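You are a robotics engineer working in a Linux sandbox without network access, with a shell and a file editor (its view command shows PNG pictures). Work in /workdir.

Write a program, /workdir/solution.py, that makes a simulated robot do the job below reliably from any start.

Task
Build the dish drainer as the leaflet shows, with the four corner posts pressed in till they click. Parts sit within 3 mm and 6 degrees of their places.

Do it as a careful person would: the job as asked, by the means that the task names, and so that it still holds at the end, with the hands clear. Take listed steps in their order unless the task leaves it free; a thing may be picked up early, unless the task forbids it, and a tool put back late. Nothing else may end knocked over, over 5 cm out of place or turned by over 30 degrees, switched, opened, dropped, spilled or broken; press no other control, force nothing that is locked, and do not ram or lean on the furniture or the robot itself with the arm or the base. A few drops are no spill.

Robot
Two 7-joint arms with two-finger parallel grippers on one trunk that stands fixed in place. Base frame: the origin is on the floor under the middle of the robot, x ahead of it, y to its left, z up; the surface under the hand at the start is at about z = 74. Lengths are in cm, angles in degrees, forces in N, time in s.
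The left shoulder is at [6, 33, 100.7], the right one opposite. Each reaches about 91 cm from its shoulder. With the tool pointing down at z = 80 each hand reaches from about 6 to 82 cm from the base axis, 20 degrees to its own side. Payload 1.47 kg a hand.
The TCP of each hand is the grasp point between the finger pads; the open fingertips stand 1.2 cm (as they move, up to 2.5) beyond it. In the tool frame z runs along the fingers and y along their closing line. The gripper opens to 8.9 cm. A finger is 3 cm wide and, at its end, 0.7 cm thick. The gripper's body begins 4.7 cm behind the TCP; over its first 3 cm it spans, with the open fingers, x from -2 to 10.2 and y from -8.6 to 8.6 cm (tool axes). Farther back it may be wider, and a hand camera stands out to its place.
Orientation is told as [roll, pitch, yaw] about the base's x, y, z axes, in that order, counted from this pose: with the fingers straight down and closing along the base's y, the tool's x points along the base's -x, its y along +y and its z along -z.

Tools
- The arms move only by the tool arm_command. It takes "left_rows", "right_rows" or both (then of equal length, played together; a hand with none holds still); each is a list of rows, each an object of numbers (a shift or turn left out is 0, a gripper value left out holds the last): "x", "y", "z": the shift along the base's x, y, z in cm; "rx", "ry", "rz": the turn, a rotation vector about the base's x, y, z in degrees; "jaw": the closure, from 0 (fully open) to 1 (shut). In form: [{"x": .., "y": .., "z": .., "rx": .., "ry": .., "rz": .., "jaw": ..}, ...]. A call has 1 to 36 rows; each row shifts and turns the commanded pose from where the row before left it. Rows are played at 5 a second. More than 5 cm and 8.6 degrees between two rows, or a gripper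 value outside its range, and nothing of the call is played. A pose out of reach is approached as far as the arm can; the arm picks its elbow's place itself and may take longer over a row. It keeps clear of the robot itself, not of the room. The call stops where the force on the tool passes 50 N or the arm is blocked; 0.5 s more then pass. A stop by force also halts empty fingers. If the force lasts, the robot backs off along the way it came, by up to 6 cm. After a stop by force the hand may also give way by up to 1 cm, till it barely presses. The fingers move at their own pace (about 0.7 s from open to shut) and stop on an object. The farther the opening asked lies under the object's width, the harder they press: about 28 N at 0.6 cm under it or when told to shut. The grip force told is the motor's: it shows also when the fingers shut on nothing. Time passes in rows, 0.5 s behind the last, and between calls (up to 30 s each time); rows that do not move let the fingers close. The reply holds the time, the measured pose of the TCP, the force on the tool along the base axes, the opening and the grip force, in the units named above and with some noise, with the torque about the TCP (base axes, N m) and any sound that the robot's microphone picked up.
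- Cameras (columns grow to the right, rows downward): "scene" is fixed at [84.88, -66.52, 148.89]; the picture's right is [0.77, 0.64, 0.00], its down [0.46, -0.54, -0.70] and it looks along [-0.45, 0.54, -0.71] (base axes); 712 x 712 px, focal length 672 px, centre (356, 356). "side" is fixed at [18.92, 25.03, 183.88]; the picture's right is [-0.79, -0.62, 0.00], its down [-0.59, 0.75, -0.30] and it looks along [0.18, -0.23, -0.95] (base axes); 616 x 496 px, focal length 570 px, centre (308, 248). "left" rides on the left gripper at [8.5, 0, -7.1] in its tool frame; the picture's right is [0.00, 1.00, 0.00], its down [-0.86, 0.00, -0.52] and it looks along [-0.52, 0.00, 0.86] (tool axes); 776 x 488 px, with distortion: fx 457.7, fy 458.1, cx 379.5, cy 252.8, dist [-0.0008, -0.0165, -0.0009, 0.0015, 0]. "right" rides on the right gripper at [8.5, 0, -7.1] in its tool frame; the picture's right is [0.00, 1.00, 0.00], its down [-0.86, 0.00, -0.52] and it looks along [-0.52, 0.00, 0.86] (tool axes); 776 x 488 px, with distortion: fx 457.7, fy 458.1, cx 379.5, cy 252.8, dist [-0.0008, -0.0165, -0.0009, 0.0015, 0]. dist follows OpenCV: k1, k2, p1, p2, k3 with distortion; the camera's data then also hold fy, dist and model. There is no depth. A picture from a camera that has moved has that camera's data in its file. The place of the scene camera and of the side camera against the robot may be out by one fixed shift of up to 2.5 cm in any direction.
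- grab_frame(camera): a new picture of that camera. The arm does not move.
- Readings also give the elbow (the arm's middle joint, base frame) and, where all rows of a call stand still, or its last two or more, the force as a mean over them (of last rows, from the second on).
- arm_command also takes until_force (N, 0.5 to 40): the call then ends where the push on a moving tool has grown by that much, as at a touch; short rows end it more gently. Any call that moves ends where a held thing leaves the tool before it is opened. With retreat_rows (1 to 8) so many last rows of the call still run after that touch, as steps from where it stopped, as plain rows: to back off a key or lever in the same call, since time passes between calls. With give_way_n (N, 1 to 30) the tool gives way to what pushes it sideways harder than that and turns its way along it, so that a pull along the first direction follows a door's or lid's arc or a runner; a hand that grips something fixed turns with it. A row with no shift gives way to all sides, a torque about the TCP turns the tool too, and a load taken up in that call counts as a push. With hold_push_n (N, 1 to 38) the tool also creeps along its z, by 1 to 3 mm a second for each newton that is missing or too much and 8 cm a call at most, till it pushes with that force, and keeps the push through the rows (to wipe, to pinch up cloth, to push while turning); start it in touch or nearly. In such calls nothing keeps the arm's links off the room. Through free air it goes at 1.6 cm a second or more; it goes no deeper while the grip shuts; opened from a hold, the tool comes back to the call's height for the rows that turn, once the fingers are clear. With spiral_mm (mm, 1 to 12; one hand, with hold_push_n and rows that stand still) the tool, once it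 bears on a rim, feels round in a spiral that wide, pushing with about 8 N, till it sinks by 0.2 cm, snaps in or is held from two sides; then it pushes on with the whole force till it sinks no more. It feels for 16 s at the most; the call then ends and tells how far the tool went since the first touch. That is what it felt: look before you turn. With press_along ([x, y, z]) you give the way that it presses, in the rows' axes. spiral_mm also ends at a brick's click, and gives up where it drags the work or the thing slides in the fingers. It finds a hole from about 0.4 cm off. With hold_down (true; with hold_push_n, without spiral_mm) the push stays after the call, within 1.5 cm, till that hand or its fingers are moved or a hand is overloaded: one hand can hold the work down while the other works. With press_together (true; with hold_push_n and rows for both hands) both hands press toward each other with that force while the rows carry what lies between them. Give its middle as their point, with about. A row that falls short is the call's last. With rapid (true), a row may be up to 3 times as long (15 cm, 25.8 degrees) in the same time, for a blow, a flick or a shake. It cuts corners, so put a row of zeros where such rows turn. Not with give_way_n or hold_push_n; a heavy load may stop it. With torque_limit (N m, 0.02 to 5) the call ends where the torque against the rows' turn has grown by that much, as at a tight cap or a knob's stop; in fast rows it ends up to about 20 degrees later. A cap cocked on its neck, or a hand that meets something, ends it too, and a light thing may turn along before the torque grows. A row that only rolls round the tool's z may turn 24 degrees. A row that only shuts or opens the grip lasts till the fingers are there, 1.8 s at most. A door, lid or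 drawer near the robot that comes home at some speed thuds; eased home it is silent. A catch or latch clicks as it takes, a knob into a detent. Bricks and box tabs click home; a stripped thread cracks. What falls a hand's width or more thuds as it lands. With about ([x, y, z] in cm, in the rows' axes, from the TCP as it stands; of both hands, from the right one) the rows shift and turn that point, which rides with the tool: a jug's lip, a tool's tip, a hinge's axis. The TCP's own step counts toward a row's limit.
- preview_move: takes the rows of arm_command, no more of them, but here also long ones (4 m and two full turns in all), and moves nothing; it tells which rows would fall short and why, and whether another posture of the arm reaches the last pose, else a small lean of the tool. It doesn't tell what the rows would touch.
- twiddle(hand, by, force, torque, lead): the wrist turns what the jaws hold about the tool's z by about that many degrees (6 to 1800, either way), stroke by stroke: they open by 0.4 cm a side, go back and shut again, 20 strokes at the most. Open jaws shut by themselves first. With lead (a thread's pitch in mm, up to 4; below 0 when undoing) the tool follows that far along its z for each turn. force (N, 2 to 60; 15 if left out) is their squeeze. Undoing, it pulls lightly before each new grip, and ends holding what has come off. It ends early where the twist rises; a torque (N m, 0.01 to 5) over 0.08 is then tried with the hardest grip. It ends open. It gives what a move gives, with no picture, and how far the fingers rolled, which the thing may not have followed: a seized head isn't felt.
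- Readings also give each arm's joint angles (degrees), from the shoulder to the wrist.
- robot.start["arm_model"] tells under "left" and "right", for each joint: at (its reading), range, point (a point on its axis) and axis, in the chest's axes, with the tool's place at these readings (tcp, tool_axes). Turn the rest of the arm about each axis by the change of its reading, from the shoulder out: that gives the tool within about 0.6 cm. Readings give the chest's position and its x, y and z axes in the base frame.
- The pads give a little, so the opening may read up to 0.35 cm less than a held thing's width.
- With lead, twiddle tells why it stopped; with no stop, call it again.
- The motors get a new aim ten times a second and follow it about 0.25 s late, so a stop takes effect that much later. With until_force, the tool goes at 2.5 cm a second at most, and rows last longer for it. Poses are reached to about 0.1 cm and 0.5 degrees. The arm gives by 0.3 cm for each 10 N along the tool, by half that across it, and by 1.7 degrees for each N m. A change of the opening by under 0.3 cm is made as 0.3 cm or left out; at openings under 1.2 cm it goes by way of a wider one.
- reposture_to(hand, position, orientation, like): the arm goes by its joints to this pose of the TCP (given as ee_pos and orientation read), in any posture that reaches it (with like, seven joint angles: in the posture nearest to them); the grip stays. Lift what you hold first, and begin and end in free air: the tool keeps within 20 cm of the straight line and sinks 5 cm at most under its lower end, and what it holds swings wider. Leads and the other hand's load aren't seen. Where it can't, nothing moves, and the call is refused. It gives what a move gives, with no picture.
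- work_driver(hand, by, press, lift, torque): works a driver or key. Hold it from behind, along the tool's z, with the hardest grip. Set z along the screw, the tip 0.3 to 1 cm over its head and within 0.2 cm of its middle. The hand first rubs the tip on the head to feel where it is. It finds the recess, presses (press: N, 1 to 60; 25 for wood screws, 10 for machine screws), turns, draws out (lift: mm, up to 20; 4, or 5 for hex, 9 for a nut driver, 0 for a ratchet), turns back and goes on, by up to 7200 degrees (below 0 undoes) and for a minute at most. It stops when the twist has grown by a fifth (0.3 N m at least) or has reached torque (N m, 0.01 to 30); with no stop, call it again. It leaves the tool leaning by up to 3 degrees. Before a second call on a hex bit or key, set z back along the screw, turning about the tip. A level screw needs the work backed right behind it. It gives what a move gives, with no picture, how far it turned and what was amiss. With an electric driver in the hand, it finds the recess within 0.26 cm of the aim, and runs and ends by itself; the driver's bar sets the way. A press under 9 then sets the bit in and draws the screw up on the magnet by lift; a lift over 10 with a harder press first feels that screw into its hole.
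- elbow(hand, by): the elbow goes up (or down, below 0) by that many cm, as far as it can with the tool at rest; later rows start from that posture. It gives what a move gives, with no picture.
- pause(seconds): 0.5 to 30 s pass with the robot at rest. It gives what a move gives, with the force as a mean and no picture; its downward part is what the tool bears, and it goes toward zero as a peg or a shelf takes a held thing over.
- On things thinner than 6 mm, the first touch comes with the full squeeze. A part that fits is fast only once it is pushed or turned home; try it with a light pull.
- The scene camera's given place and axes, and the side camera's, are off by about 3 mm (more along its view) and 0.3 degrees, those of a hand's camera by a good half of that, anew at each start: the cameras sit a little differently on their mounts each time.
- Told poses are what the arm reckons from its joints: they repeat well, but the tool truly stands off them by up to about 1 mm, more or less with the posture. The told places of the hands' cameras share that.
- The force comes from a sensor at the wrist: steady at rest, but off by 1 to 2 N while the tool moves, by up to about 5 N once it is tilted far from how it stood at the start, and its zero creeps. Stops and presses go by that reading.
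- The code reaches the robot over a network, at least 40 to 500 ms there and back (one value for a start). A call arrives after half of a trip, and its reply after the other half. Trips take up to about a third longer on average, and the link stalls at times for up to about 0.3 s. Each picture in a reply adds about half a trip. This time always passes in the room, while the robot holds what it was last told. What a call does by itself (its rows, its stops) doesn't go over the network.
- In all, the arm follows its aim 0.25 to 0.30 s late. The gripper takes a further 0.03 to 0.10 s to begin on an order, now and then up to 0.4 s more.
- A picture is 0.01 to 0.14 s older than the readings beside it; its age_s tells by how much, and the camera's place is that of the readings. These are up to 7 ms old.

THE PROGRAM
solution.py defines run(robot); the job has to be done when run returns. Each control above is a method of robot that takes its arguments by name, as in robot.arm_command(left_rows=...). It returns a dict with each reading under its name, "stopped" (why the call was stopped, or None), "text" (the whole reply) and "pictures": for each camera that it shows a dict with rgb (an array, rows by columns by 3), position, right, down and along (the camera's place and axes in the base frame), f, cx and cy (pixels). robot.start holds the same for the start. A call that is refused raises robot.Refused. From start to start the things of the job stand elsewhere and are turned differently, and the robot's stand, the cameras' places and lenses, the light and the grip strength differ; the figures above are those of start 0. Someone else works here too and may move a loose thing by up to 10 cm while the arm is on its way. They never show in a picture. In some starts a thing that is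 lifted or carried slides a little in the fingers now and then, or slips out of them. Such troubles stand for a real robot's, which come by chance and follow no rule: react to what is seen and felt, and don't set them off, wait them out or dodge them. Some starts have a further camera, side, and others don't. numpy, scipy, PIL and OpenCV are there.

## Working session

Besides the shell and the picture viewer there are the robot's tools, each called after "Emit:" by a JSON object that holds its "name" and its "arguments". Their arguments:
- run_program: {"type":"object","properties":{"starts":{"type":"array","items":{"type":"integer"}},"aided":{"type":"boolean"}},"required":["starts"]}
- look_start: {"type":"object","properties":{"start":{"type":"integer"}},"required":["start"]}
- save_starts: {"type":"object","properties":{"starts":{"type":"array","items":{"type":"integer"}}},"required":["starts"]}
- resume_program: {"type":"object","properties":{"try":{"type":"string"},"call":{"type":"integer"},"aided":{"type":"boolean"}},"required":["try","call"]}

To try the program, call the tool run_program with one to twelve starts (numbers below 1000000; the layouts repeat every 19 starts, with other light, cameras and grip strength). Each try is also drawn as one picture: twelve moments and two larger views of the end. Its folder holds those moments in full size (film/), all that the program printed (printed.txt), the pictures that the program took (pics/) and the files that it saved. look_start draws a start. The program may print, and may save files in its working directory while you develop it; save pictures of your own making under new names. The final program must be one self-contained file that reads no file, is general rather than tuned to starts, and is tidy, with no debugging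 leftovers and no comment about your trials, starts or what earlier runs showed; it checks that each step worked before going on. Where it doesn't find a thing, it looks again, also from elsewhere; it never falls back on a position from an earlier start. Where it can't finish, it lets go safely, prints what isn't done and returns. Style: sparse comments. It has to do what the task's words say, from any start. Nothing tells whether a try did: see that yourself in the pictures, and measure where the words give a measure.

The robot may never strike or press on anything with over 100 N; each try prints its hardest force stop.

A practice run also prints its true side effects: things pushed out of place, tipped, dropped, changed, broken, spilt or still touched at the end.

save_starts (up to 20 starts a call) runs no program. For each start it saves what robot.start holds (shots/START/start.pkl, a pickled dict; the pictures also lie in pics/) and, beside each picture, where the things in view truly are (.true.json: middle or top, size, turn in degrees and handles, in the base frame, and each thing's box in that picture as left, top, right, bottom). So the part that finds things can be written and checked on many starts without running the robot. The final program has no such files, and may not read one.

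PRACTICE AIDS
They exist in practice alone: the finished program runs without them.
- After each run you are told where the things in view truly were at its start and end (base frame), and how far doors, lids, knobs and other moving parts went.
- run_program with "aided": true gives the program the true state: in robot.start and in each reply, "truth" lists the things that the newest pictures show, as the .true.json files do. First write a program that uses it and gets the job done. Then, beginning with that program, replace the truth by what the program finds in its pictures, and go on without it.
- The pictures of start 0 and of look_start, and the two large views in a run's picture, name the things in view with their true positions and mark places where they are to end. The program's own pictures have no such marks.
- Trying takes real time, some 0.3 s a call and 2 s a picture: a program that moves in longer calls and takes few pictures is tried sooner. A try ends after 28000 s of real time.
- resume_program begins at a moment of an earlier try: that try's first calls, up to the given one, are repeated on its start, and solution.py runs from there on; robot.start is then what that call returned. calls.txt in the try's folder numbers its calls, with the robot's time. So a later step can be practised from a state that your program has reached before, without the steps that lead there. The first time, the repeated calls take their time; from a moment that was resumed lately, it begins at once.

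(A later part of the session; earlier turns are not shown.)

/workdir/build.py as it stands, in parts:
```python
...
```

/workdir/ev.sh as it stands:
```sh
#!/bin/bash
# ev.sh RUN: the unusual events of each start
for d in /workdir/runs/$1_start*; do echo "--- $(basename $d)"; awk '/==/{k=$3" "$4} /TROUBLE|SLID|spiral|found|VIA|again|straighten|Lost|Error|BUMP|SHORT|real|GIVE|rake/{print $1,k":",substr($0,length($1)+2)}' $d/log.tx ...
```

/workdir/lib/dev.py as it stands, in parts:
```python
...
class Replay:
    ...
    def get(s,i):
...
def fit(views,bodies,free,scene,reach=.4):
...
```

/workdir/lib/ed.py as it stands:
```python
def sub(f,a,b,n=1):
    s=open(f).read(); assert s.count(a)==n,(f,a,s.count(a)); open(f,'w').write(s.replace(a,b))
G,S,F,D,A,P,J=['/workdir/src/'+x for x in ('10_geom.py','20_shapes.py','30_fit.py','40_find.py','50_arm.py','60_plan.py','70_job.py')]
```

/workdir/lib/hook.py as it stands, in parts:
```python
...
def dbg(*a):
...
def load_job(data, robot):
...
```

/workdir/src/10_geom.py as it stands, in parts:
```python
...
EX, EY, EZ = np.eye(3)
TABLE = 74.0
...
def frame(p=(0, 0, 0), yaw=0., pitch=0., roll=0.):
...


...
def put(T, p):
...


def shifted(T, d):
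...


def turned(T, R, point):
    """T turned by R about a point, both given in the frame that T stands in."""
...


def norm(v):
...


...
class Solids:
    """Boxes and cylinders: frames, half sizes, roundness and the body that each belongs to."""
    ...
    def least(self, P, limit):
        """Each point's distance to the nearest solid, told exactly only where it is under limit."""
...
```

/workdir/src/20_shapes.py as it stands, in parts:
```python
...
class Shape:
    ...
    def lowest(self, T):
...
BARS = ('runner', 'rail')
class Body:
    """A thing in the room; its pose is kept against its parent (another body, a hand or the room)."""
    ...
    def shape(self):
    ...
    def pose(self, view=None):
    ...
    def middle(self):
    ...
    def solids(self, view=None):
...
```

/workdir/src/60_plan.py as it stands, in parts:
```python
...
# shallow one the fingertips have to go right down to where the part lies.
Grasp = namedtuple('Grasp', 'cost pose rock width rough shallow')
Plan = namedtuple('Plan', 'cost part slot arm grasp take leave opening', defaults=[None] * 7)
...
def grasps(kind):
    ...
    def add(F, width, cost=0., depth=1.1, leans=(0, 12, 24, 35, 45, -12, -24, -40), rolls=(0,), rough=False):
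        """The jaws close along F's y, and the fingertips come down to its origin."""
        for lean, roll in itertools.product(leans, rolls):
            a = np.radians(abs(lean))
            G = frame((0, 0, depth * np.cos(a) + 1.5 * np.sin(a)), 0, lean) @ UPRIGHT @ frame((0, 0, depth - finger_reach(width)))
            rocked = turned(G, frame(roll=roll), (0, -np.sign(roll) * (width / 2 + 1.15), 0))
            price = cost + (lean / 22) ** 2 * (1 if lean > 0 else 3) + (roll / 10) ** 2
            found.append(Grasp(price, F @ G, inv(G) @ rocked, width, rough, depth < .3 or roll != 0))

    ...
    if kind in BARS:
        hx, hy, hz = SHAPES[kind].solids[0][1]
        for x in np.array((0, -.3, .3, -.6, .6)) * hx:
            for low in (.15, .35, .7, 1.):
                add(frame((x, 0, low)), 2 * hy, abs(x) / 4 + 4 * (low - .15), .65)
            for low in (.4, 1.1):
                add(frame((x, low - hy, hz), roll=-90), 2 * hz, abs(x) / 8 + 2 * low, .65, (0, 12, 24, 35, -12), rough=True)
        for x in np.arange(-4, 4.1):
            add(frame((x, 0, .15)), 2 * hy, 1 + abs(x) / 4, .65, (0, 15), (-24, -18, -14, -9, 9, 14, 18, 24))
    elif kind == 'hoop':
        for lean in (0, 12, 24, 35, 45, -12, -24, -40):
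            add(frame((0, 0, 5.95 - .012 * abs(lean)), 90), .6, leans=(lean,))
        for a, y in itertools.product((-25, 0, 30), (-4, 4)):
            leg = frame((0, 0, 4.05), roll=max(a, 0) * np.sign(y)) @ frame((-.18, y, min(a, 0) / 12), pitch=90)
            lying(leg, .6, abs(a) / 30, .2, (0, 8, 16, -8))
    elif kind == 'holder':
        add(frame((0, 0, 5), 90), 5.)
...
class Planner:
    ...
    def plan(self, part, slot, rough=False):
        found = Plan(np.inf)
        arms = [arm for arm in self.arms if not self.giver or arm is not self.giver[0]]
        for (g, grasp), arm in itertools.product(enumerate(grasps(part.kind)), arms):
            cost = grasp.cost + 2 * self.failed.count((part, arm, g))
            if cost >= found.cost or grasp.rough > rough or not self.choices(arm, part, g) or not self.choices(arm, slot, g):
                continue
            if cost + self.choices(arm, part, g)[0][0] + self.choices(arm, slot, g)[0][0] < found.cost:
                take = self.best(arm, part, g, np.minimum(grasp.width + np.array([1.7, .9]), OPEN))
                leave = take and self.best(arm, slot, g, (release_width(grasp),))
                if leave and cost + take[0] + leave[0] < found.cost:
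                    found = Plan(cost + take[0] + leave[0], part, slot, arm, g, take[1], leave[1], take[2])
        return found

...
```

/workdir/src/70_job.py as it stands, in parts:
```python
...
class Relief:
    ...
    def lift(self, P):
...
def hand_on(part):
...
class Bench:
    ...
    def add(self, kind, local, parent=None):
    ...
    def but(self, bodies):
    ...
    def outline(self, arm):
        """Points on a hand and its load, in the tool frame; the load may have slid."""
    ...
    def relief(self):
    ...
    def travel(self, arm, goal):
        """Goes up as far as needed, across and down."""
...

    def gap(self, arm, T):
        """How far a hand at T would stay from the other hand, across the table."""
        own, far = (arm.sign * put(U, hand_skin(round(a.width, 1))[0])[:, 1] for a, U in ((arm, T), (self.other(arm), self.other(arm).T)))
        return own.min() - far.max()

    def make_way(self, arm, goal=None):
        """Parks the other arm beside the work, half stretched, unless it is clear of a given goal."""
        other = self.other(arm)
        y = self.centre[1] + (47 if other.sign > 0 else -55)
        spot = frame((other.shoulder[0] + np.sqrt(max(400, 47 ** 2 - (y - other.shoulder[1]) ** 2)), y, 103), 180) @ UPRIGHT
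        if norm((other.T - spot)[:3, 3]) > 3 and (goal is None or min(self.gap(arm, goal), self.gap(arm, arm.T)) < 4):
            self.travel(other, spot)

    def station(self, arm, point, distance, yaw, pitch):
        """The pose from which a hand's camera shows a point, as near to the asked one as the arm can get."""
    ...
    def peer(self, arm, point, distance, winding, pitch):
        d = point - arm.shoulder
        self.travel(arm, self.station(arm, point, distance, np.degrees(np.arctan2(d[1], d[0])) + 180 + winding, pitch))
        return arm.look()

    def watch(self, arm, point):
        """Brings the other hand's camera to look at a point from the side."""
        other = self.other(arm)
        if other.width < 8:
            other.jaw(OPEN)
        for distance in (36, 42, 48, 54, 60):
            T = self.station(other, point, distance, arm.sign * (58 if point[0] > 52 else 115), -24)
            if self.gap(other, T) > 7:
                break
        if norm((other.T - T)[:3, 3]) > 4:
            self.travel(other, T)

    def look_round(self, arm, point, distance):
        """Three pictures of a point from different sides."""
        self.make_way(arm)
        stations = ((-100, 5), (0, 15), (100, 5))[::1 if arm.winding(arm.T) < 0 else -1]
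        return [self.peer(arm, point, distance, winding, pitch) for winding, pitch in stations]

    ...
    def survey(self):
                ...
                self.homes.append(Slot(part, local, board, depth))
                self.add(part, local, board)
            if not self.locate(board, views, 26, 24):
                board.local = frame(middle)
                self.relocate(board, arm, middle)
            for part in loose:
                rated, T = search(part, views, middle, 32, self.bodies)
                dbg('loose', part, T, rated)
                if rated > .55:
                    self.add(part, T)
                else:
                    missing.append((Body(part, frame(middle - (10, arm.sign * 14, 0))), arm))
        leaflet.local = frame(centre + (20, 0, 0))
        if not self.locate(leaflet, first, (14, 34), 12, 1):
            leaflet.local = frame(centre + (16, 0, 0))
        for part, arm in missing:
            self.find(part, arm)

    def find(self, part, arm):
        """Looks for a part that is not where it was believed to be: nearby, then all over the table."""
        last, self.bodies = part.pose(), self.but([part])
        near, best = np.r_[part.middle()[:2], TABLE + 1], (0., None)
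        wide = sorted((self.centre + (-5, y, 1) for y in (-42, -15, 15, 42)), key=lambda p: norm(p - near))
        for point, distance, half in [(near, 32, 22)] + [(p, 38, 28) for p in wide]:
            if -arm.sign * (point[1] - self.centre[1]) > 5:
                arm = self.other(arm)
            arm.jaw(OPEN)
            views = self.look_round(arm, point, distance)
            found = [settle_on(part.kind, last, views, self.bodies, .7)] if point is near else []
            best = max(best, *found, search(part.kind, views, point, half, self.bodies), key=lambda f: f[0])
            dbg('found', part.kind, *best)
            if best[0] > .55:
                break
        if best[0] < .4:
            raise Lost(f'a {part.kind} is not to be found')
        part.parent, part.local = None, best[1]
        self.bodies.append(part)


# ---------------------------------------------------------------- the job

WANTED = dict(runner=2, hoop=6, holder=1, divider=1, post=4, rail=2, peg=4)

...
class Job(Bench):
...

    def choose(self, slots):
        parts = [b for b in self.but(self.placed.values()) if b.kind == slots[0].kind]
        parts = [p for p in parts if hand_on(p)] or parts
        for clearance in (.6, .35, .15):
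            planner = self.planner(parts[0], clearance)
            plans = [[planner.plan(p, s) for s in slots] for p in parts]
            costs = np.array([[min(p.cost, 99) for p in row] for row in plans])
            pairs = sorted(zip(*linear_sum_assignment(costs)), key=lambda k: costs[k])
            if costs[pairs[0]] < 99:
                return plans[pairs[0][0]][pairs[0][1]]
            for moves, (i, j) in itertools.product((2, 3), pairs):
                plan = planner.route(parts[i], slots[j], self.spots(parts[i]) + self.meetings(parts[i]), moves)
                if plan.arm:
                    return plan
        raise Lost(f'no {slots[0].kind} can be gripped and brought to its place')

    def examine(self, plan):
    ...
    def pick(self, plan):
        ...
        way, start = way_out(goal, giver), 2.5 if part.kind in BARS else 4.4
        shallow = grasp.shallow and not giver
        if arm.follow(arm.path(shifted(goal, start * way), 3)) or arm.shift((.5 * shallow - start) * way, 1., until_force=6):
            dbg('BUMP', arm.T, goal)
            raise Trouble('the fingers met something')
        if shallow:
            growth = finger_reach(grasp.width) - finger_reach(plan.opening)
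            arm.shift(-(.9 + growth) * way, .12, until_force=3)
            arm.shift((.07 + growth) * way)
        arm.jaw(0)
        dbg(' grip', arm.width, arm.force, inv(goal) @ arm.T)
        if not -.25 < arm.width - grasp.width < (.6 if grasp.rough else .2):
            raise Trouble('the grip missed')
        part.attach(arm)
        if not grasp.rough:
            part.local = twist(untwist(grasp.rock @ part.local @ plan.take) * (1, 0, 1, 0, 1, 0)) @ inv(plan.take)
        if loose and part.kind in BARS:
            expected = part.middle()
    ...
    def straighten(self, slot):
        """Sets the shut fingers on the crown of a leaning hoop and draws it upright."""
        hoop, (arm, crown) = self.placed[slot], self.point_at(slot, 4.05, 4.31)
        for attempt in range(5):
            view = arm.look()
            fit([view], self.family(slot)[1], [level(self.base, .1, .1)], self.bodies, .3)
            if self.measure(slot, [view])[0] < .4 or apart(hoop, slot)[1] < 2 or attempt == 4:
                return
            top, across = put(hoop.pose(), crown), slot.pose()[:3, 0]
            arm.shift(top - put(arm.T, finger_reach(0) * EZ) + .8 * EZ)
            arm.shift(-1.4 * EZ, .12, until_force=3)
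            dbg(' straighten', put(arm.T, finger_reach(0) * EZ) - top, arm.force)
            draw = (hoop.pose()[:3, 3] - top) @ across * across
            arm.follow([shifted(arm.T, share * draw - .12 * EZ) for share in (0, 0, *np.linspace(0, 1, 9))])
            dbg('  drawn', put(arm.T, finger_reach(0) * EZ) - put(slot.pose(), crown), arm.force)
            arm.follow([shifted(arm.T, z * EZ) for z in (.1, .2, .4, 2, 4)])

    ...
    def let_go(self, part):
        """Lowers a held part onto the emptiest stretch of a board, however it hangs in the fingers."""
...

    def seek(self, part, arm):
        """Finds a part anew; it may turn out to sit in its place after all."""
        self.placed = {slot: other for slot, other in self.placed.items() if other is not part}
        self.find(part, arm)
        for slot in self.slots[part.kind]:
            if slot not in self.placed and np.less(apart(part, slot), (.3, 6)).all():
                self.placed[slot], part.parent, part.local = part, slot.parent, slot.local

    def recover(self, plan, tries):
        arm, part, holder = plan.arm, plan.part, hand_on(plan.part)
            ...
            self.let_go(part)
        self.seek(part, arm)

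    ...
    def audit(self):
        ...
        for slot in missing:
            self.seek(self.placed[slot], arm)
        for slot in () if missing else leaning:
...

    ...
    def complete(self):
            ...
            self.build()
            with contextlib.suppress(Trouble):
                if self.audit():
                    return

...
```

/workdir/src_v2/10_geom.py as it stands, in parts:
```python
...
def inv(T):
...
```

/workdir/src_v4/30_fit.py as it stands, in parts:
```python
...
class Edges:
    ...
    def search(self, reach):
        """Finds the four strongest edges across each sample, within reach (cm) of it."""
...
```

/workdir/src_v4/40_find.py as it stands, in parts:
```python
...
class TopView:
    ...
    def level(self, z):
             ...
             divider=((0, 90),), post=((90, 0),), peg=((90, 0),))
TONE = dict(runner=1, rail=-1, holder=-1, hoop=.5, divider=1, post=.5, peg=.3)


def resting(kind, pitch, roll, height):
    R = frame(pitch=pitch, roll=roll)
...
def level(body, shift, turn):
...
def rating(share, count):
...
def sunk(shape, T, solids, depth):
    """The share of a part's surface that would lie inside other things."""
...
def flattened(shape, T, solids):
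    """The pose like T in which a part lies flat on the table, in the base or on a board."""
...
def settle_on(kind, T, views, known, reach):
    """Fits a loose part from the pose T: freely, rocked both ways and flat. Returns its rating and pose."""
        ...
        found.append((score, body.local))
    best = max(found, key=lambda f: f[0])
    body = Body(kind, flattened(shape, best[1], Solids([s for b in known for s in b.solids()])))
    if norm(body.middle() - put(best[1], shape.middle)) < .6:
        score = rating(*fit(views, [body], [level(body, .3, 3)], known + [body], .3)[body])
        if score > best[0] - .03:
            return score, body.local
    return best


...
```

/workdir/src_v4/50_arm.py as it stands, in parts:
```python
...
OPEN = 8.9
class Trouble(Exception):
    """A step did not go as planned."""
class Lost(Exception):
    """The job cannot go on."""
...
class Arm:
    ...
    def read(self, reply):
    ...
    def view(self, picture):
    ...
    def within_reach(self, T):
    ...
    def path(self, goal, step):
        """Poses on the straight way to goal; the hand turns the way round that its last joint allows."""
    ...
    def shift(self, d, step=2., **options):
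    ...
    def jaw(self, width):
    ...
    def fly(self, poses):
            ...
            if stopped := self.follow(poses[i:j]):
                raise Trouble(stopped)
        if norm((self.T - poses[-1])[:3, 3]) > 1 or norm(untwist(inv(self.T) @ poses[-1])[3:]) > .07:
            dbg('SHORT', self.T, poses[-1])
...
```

View /workdir/v/a.png

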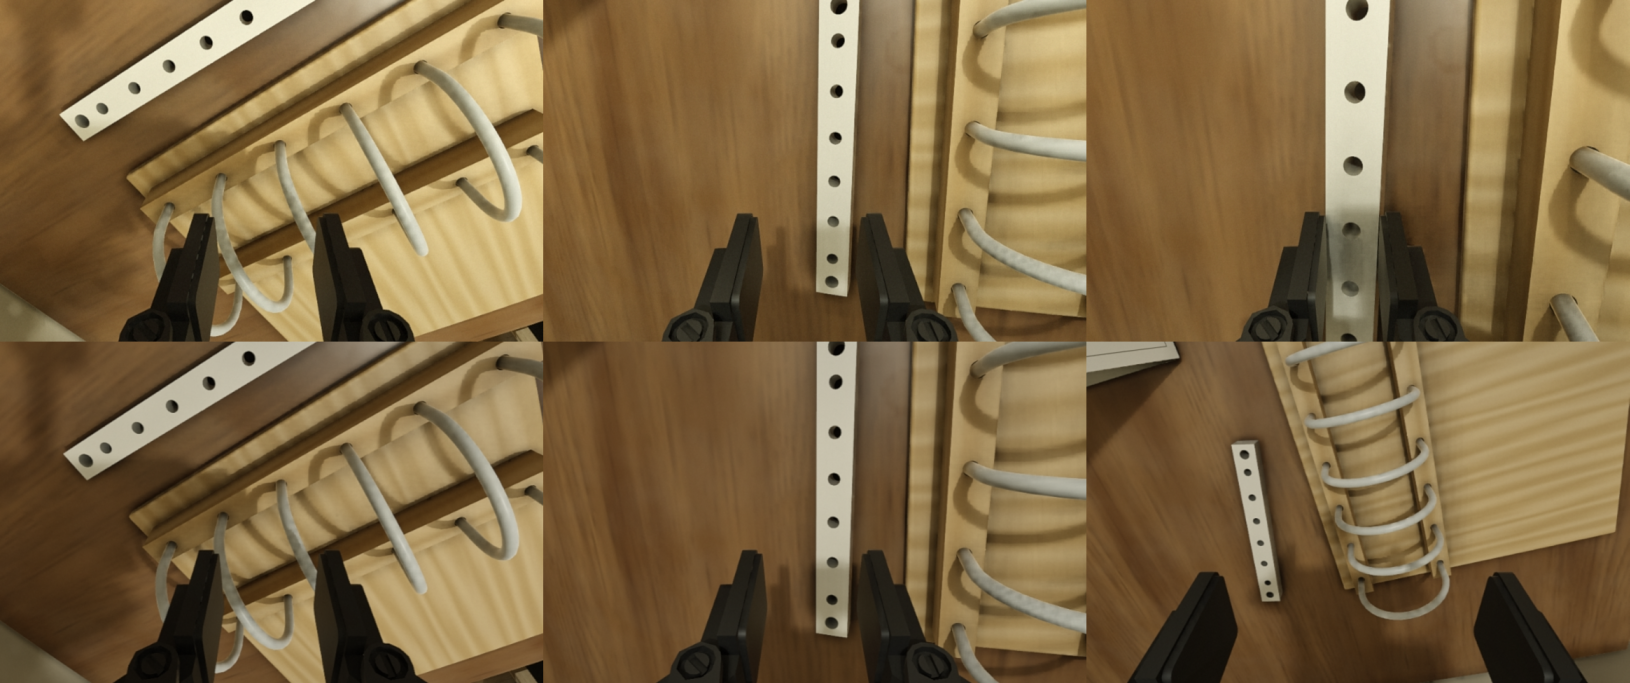

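```bash
cd /workdir && python - <<'EOF'
import sys; sys.path.insert(0,'lib')
from ed import *
sub(D,'''    best = max(found, key=lambda f: f[0])
    body = Body(kind, flattened(shape, best[1], Solids([s for b in known for s in b.solids()])))
    if norm(body.middle() - put(best[1], shape.middle)) < .6:
        score = rating(*fit(views, [body], [level(body, .3, 3)], known + [body], .3)[body])
        if score > best[0] - .03:
            return score, body.local
    return best
''','''    best, solids = max(found, key=lambda f: f[0]), Solids([s for b in known for s in b.solids()])
    body = Body(kind, flattened(shape, best[1], solids))
    if norm(body.middle() - put(best[1], shape.middle)) < .6:
        score = rating(*fit(views, [body], [level(body, .3, 3)], known + [body], .3)[body])
        under = np.r_[body.middle()[:2], shape.lowest(body.local) - .1]
        at_rest = not sunk(shape, body.local, solids, .1) and (under[2] < TABLE or solids.least(under[None], .1)[0] < 0)
        dbg('  cand flat', best[0], score, at_rest)
        if score > best[0] - (.2 if at_rest else .03):
            return max(score, best[0]), body.local
    return best
''')
sub(P,'''            rocked = turned(G, frame(roll=roll), (0, -np.sign(roll) * (width / 2 + 1.15), 0))
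''','''            side = np.sign(roll) * EY
            rocked = shifted(turned(G, frame(roll=roll), -(width / 2 + 1.15) * side), .16 * side)
''')
sub(P,'''found.append(Grasp(price, F @ G, inv(G) @ rocked, width, rough, depth < .3 or roll != 0))''','''found.append(Grasp(price, F @ G, inv(G) @ rocked, width, (.9,) if roll else (1.7, .9), rough, depth < .3 or roll != 0))''')
sub(P,"'cost pose rock width rough shallow'","'cost pose rock width margins rough shallow'")
sub(P,"np.minimum(grasp.width + np.array([1.7, .9]), OPEN)","np.minimum(np.add(grasp.width, grasp.margins), OPEN)")
sub(P,"(0, 15), (-24, -18, -14, -9, 9, 14, 18, 24))","(0, 15), (-19, -14, -9, 9, 14, 19))")
sub(J,'''            arm.shift((.07 + growth) * way)
''','''            if grasp.rough:
                arm.shift((.07 + growth) * way)
''')
s=open(J).read(); a=s.index('    def find(self, part, arm):'); b=s.index('\n\n# ---------------------------------------------------------------- the job')
s=s[:a]+'''    def glance(self, kind, point, distance, half, guess):
        """Searches round a point for a loose part. Returns the best rating and pose."""
        arm = self.arms[int(point[1] > self.centre[1] - 3)]
        arm.jaw(OPEN)
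        views = self.look_round(arm, point, distance)
        found = search(kind, views, point, half, self.bodies)
        if guess is not None:
            found = max(found, settle_on(kind, guess, views, self.bodies, .7), key=lambda f: f[0])
        dbg('found', kind, point, *found)
        return found

    def find(self, part):
        """Looks for a part that is not where it was believed to be: nearby, then all over the table.
        What only may be the part is looked at again from close by."""
        self.bodies, kind, best = self.but([part]), part.kind, (0., None)
        near = np.r_[part.middle()[:2], TABLE + 1]
        wide = sorted((self.centre + (-5, y, 1) for y in (-42, -15, 15, 42)), key=lambda p: norm(p - near))
        for point, distance, half, guess in [(near, 32, 22, part.pose())] + [(p, 38, 28, None) for p in wide]:
            rated, T = self.glance(kind, point, distance, half, guess)
            if .3 < rated < SURE[kind] + .05:
                rated, T = self.glance(kind, put(T, part.shape.middle), 24, 12, T)
            if T is not None:
                best = max(best, (rated - norm(put(T, part.shape.middle) - near) / 400, T), key=lambda f: f[0])
            if rated > SURE[kind]:
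                break
        if best[0] < .4:
            raise Lost(f'a {kind} is not to be found')
        part.parent, part.local = None, best[1]
        self.bodies.append(part)
'''+s[b:]
open(J,'w').write(s)
sub(D,'''TONE = dict(runner=1, rail=-1, holder=-1, hoop=.5, divider=1, post=.5, peg=.3)
''','''TONE = dict(runner=1, rail=-1, holder=-1, hoop=.5, divider=1, post=.5, peg=.3)
# The rating from which a match is trusted.
SURE = dict(runner=.67, rail=.62, holder=.58, hoop=.6, divider=.66, post=.6, peg=.6)
''')
sub(J,"if rated > .55:\n                    self.add(part, T)","if rated > SURE[part]:\n                    self.add(part, T)")
sub(J,"missing.append((Body(part, frame(middle - (10, arm.sign * 14, 0))), arm))","missing.append(Body(part, frame(middle - (10, arm.sign * 14, 0))))")
sub(J,"        for part, arm in missing:\n            self.find(part, arm)","        for part in missing:\n            self.find(part)")
sub(J,"def seek(self, part, arm):","def seek(self, part):")
sub(J,"self.find(part, arm)","self.find(part)")
sub(J,"self.seek(part, arm)","self.seek(part)")
sub(J,"self.seek(self.placed[slot], arm)","self.seek(self.placed[slot])")
sub(J,"for share in (0, 0, *np.linspace(0, 1, 9))])","for share in (0, 0, *np.linspace(0, 1.3, 9), 1.3, 1.15, 1, 1, 1)])")
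EOF
cat > t16.py <<'EOF'
import sys; sys.path.insert(0,'lib')
from dev import *
# re-run the pre-grip fit of loose parts
for run,st in [(a.split(':')[0],int(a.split(':')[1])) for a in sys.argv[1:]]:
    r=Replay(run); j=load_job(open(f'{r.dir}/state_{st}.pkl','rb').read(),r); V=[]
    for i in range(st+1,len(r.rec)):
        n,k,rep,c=r.rec[i]
        if n!='grab_frame':
            for x in j.arms: x.read(rep)
        else:
            arm=[x for x in j.arms if x.side==k['camera']][0]; V.append(arm.view(r.get(i)['pictures'][arm.side]))
            if len(V)==2: break
    part=min([b for b in j.bodies if b.parent is None and b.kind in BARS+('holder',)],key=lambda b:norm((b.middle()-arm.T[:3,3])[:2]))
    dbg(run,*settle_on(part.kind,part.pose(),V,j.but([part]),.5))
EOF
python t16.py 018_start47:63 018_start47:84 018_start28:57 $(for d in 23 25 30 34 54; do grep "== runner left" runs/018_start$d/log.txt | awk -v d=$d '{print "018_start" d ":" $1}'; done)
```

```text
0   cand flat 0.81 0.77 True
0 018_start47 0.81 <82.81 29.72 74.00|-0.0 -0.0 87.6>
0   cand flat 0.72 0.66 True
0 018_start47 0.72 <84.07 29.55 74.00|0.0 0.0 78.9>
0   cand flat 0.81 0.77 True
0 018_start28 0.81 <82.89 29.79 74.00|-0.0 -0.0 87.8>
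0   cand flat 0.83 0.42 False
0 018_start23 0.83 <42.45 33.82 74.72|-9.7 3.2 110.2>
0   cand flat 0.80 0.81 True
0 018_start23 0.81 <55.09 34.75 75.00|0.0 -0.0 92.1>
0   cand flat 0.84 0.79 True
0 018_start25 0.84 <65.13 38.81 74.00|0.0 -0.0 89.1>
0   cand flat 0.77 0.42 True
0 018_start25 0.77 <44.31 43.90 74.59|-31.2 0.0 7.8>
0   cand flat 0.87 0.86 True
0 018_start30 0.87 <42.50 38.94 75.00|0.0 -0.0 69.4>
0   cand flat 0.86 0.32 False
0 018_start30 0.86 <33.41 39.24 74.72|-18.2 -2.8 87.9>
0   cand flat 0.79 0.75 True
0 018_start34 0.79 <65.18 60.94 74.00|0.0 -0.0 150.9>
0   cand flat 0.78 0.44 False
0 018_start34 0.78 <41.21 24.98 74.82|0.1 -4.7 92.8>
0   cand flat 0.82 0.68 True
0 018_start54 0.82 <23.67 28.19 75.00|90.0 0.0 83.9>
0   cand flat 0.81 0.80 True
0 018_start54 0.81 <48.75 38.36 75.00|90.0 0.0 1.1>
```

```bash
cd /workdir && python - <<'EOF'
import sys; sys.path.insert(0,'lib')
from ed import *
sub(J,'''    def gap(self, arm, T):''','''    def approach(self, arm, goal):
        """Travels to a pose that need not be reached exactly."""
        with contextlib.suppress(Trouble):
            self.travel(arm, goal)

    def gap(self, arm, T):''')
sub(J,"self.travel(other, spot)","self.approach(other, spot)")
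sub(J,"self.travel(arm, self.station(","self.approach(arm, self.station(")
sub(J,"self.travel(other, T)","self.approach(other, T)")
sub(J,'''            with contextlib.suppress(Trouble):
                self.make_way(arm)
''','''            self.make_way(arm)
''')
sub(J,'''    def choose(self, slots):
        parts = [b for b in self.but(self.placed.values()) if b.kind == slots[0].kind]
        parts = [p for p in parts if hand_on(p)] or parts
        for clearance''','''    def next_move(self, parts, slots):
        for clearance''')
sub(J,'''        raise Lost(f'no {slots[0].kind} can be gripped and brought to its place')
''','''
    def choose(self, slots):
        parts = [b for b in self.but(self.placed.values()) if b.kind == slots[0].kind]
        if plan := self.next_move([p for p in parts if hand_on(p)] or parts, slots):
            return plan
        for part in parts:
            if hand_on(part):
                self.let_go(part)
            if part.parent is None:
                self.find(part)
        if plan := self.next_move(parts, slots):
            return plan
        raise Lost(f'no {slots[0].kind} can be gripped and brought to its place')
''')
sub(A,'''                raise Trouble(stopped)
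''','''                dbg('SHORT stopped', stopped[:90], self.T)
                raise Trouble(stopped)
''')
EOF
cat > v/drop.py <<'EOF'
_pick = Job.pick
DROPPED = []
def pick(s, plan):
    _pick(s, plan)
    rng = s.__dict__.setdefault('rng', np.random.default_rng(int(abs(s.centre[0] * 1e5))))
    kinds = s.__dict__.setdefault('kinds', list(rng.permutation(['runner', 'hoop', 'hoop', 'holder', 'divider', 'post', 'post', 'rail', 'peg', 'peg'])[:4]))
    kind = plan.part.kind
    left = WANTED[kind] - sum(x.kind == kind for x in s.placed)
    if kind in kinds and kind not in DROPPED and plan.slot.parent and rng.random() < 1 / left:
        DROPPED.append(kind); arm = plan.arm; frac = rng.choice([0, 0, .3, .6, .9])
        if frac:
            goal = shifted(arm.T, (plan.slot.middle() - plan.part.middle()) * (1, 1, 0) * frac)
            goal = shifted(goal, max(0, s.relief().lift(put(goal, s.outline(arm)))) * EZ)
            s.make_way(arm); s.travel(arm, arm.within_reach(goal))
        elif rng.random() < .5: arm.shift(-rng.uniform(0, 2) * EZ)
        dbg('DROP', kind, frac, plan.part.middle())
        arm.jaw(arm.width + 1); arm.jaw(0)
        if arm.width < .15: raise Trouble('dropped')
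Job.pick = pick
EOF
sed -i 's#/TROUBLE|SLID#/DROP|TROUBLE|SLID#' ev.sh
python t2.py 9 5; python build.py dev v/drop.py
```

```text
9 9s ru:L12>12 ho:L12>12 ho:L12>12 ho:L12>12 ho:L12>12 ho:R12>12 po:R12>12 po:L12>12 ra:R24>24 pe:R12>12 pe:R24>24
5 4s ru:L12>12
```

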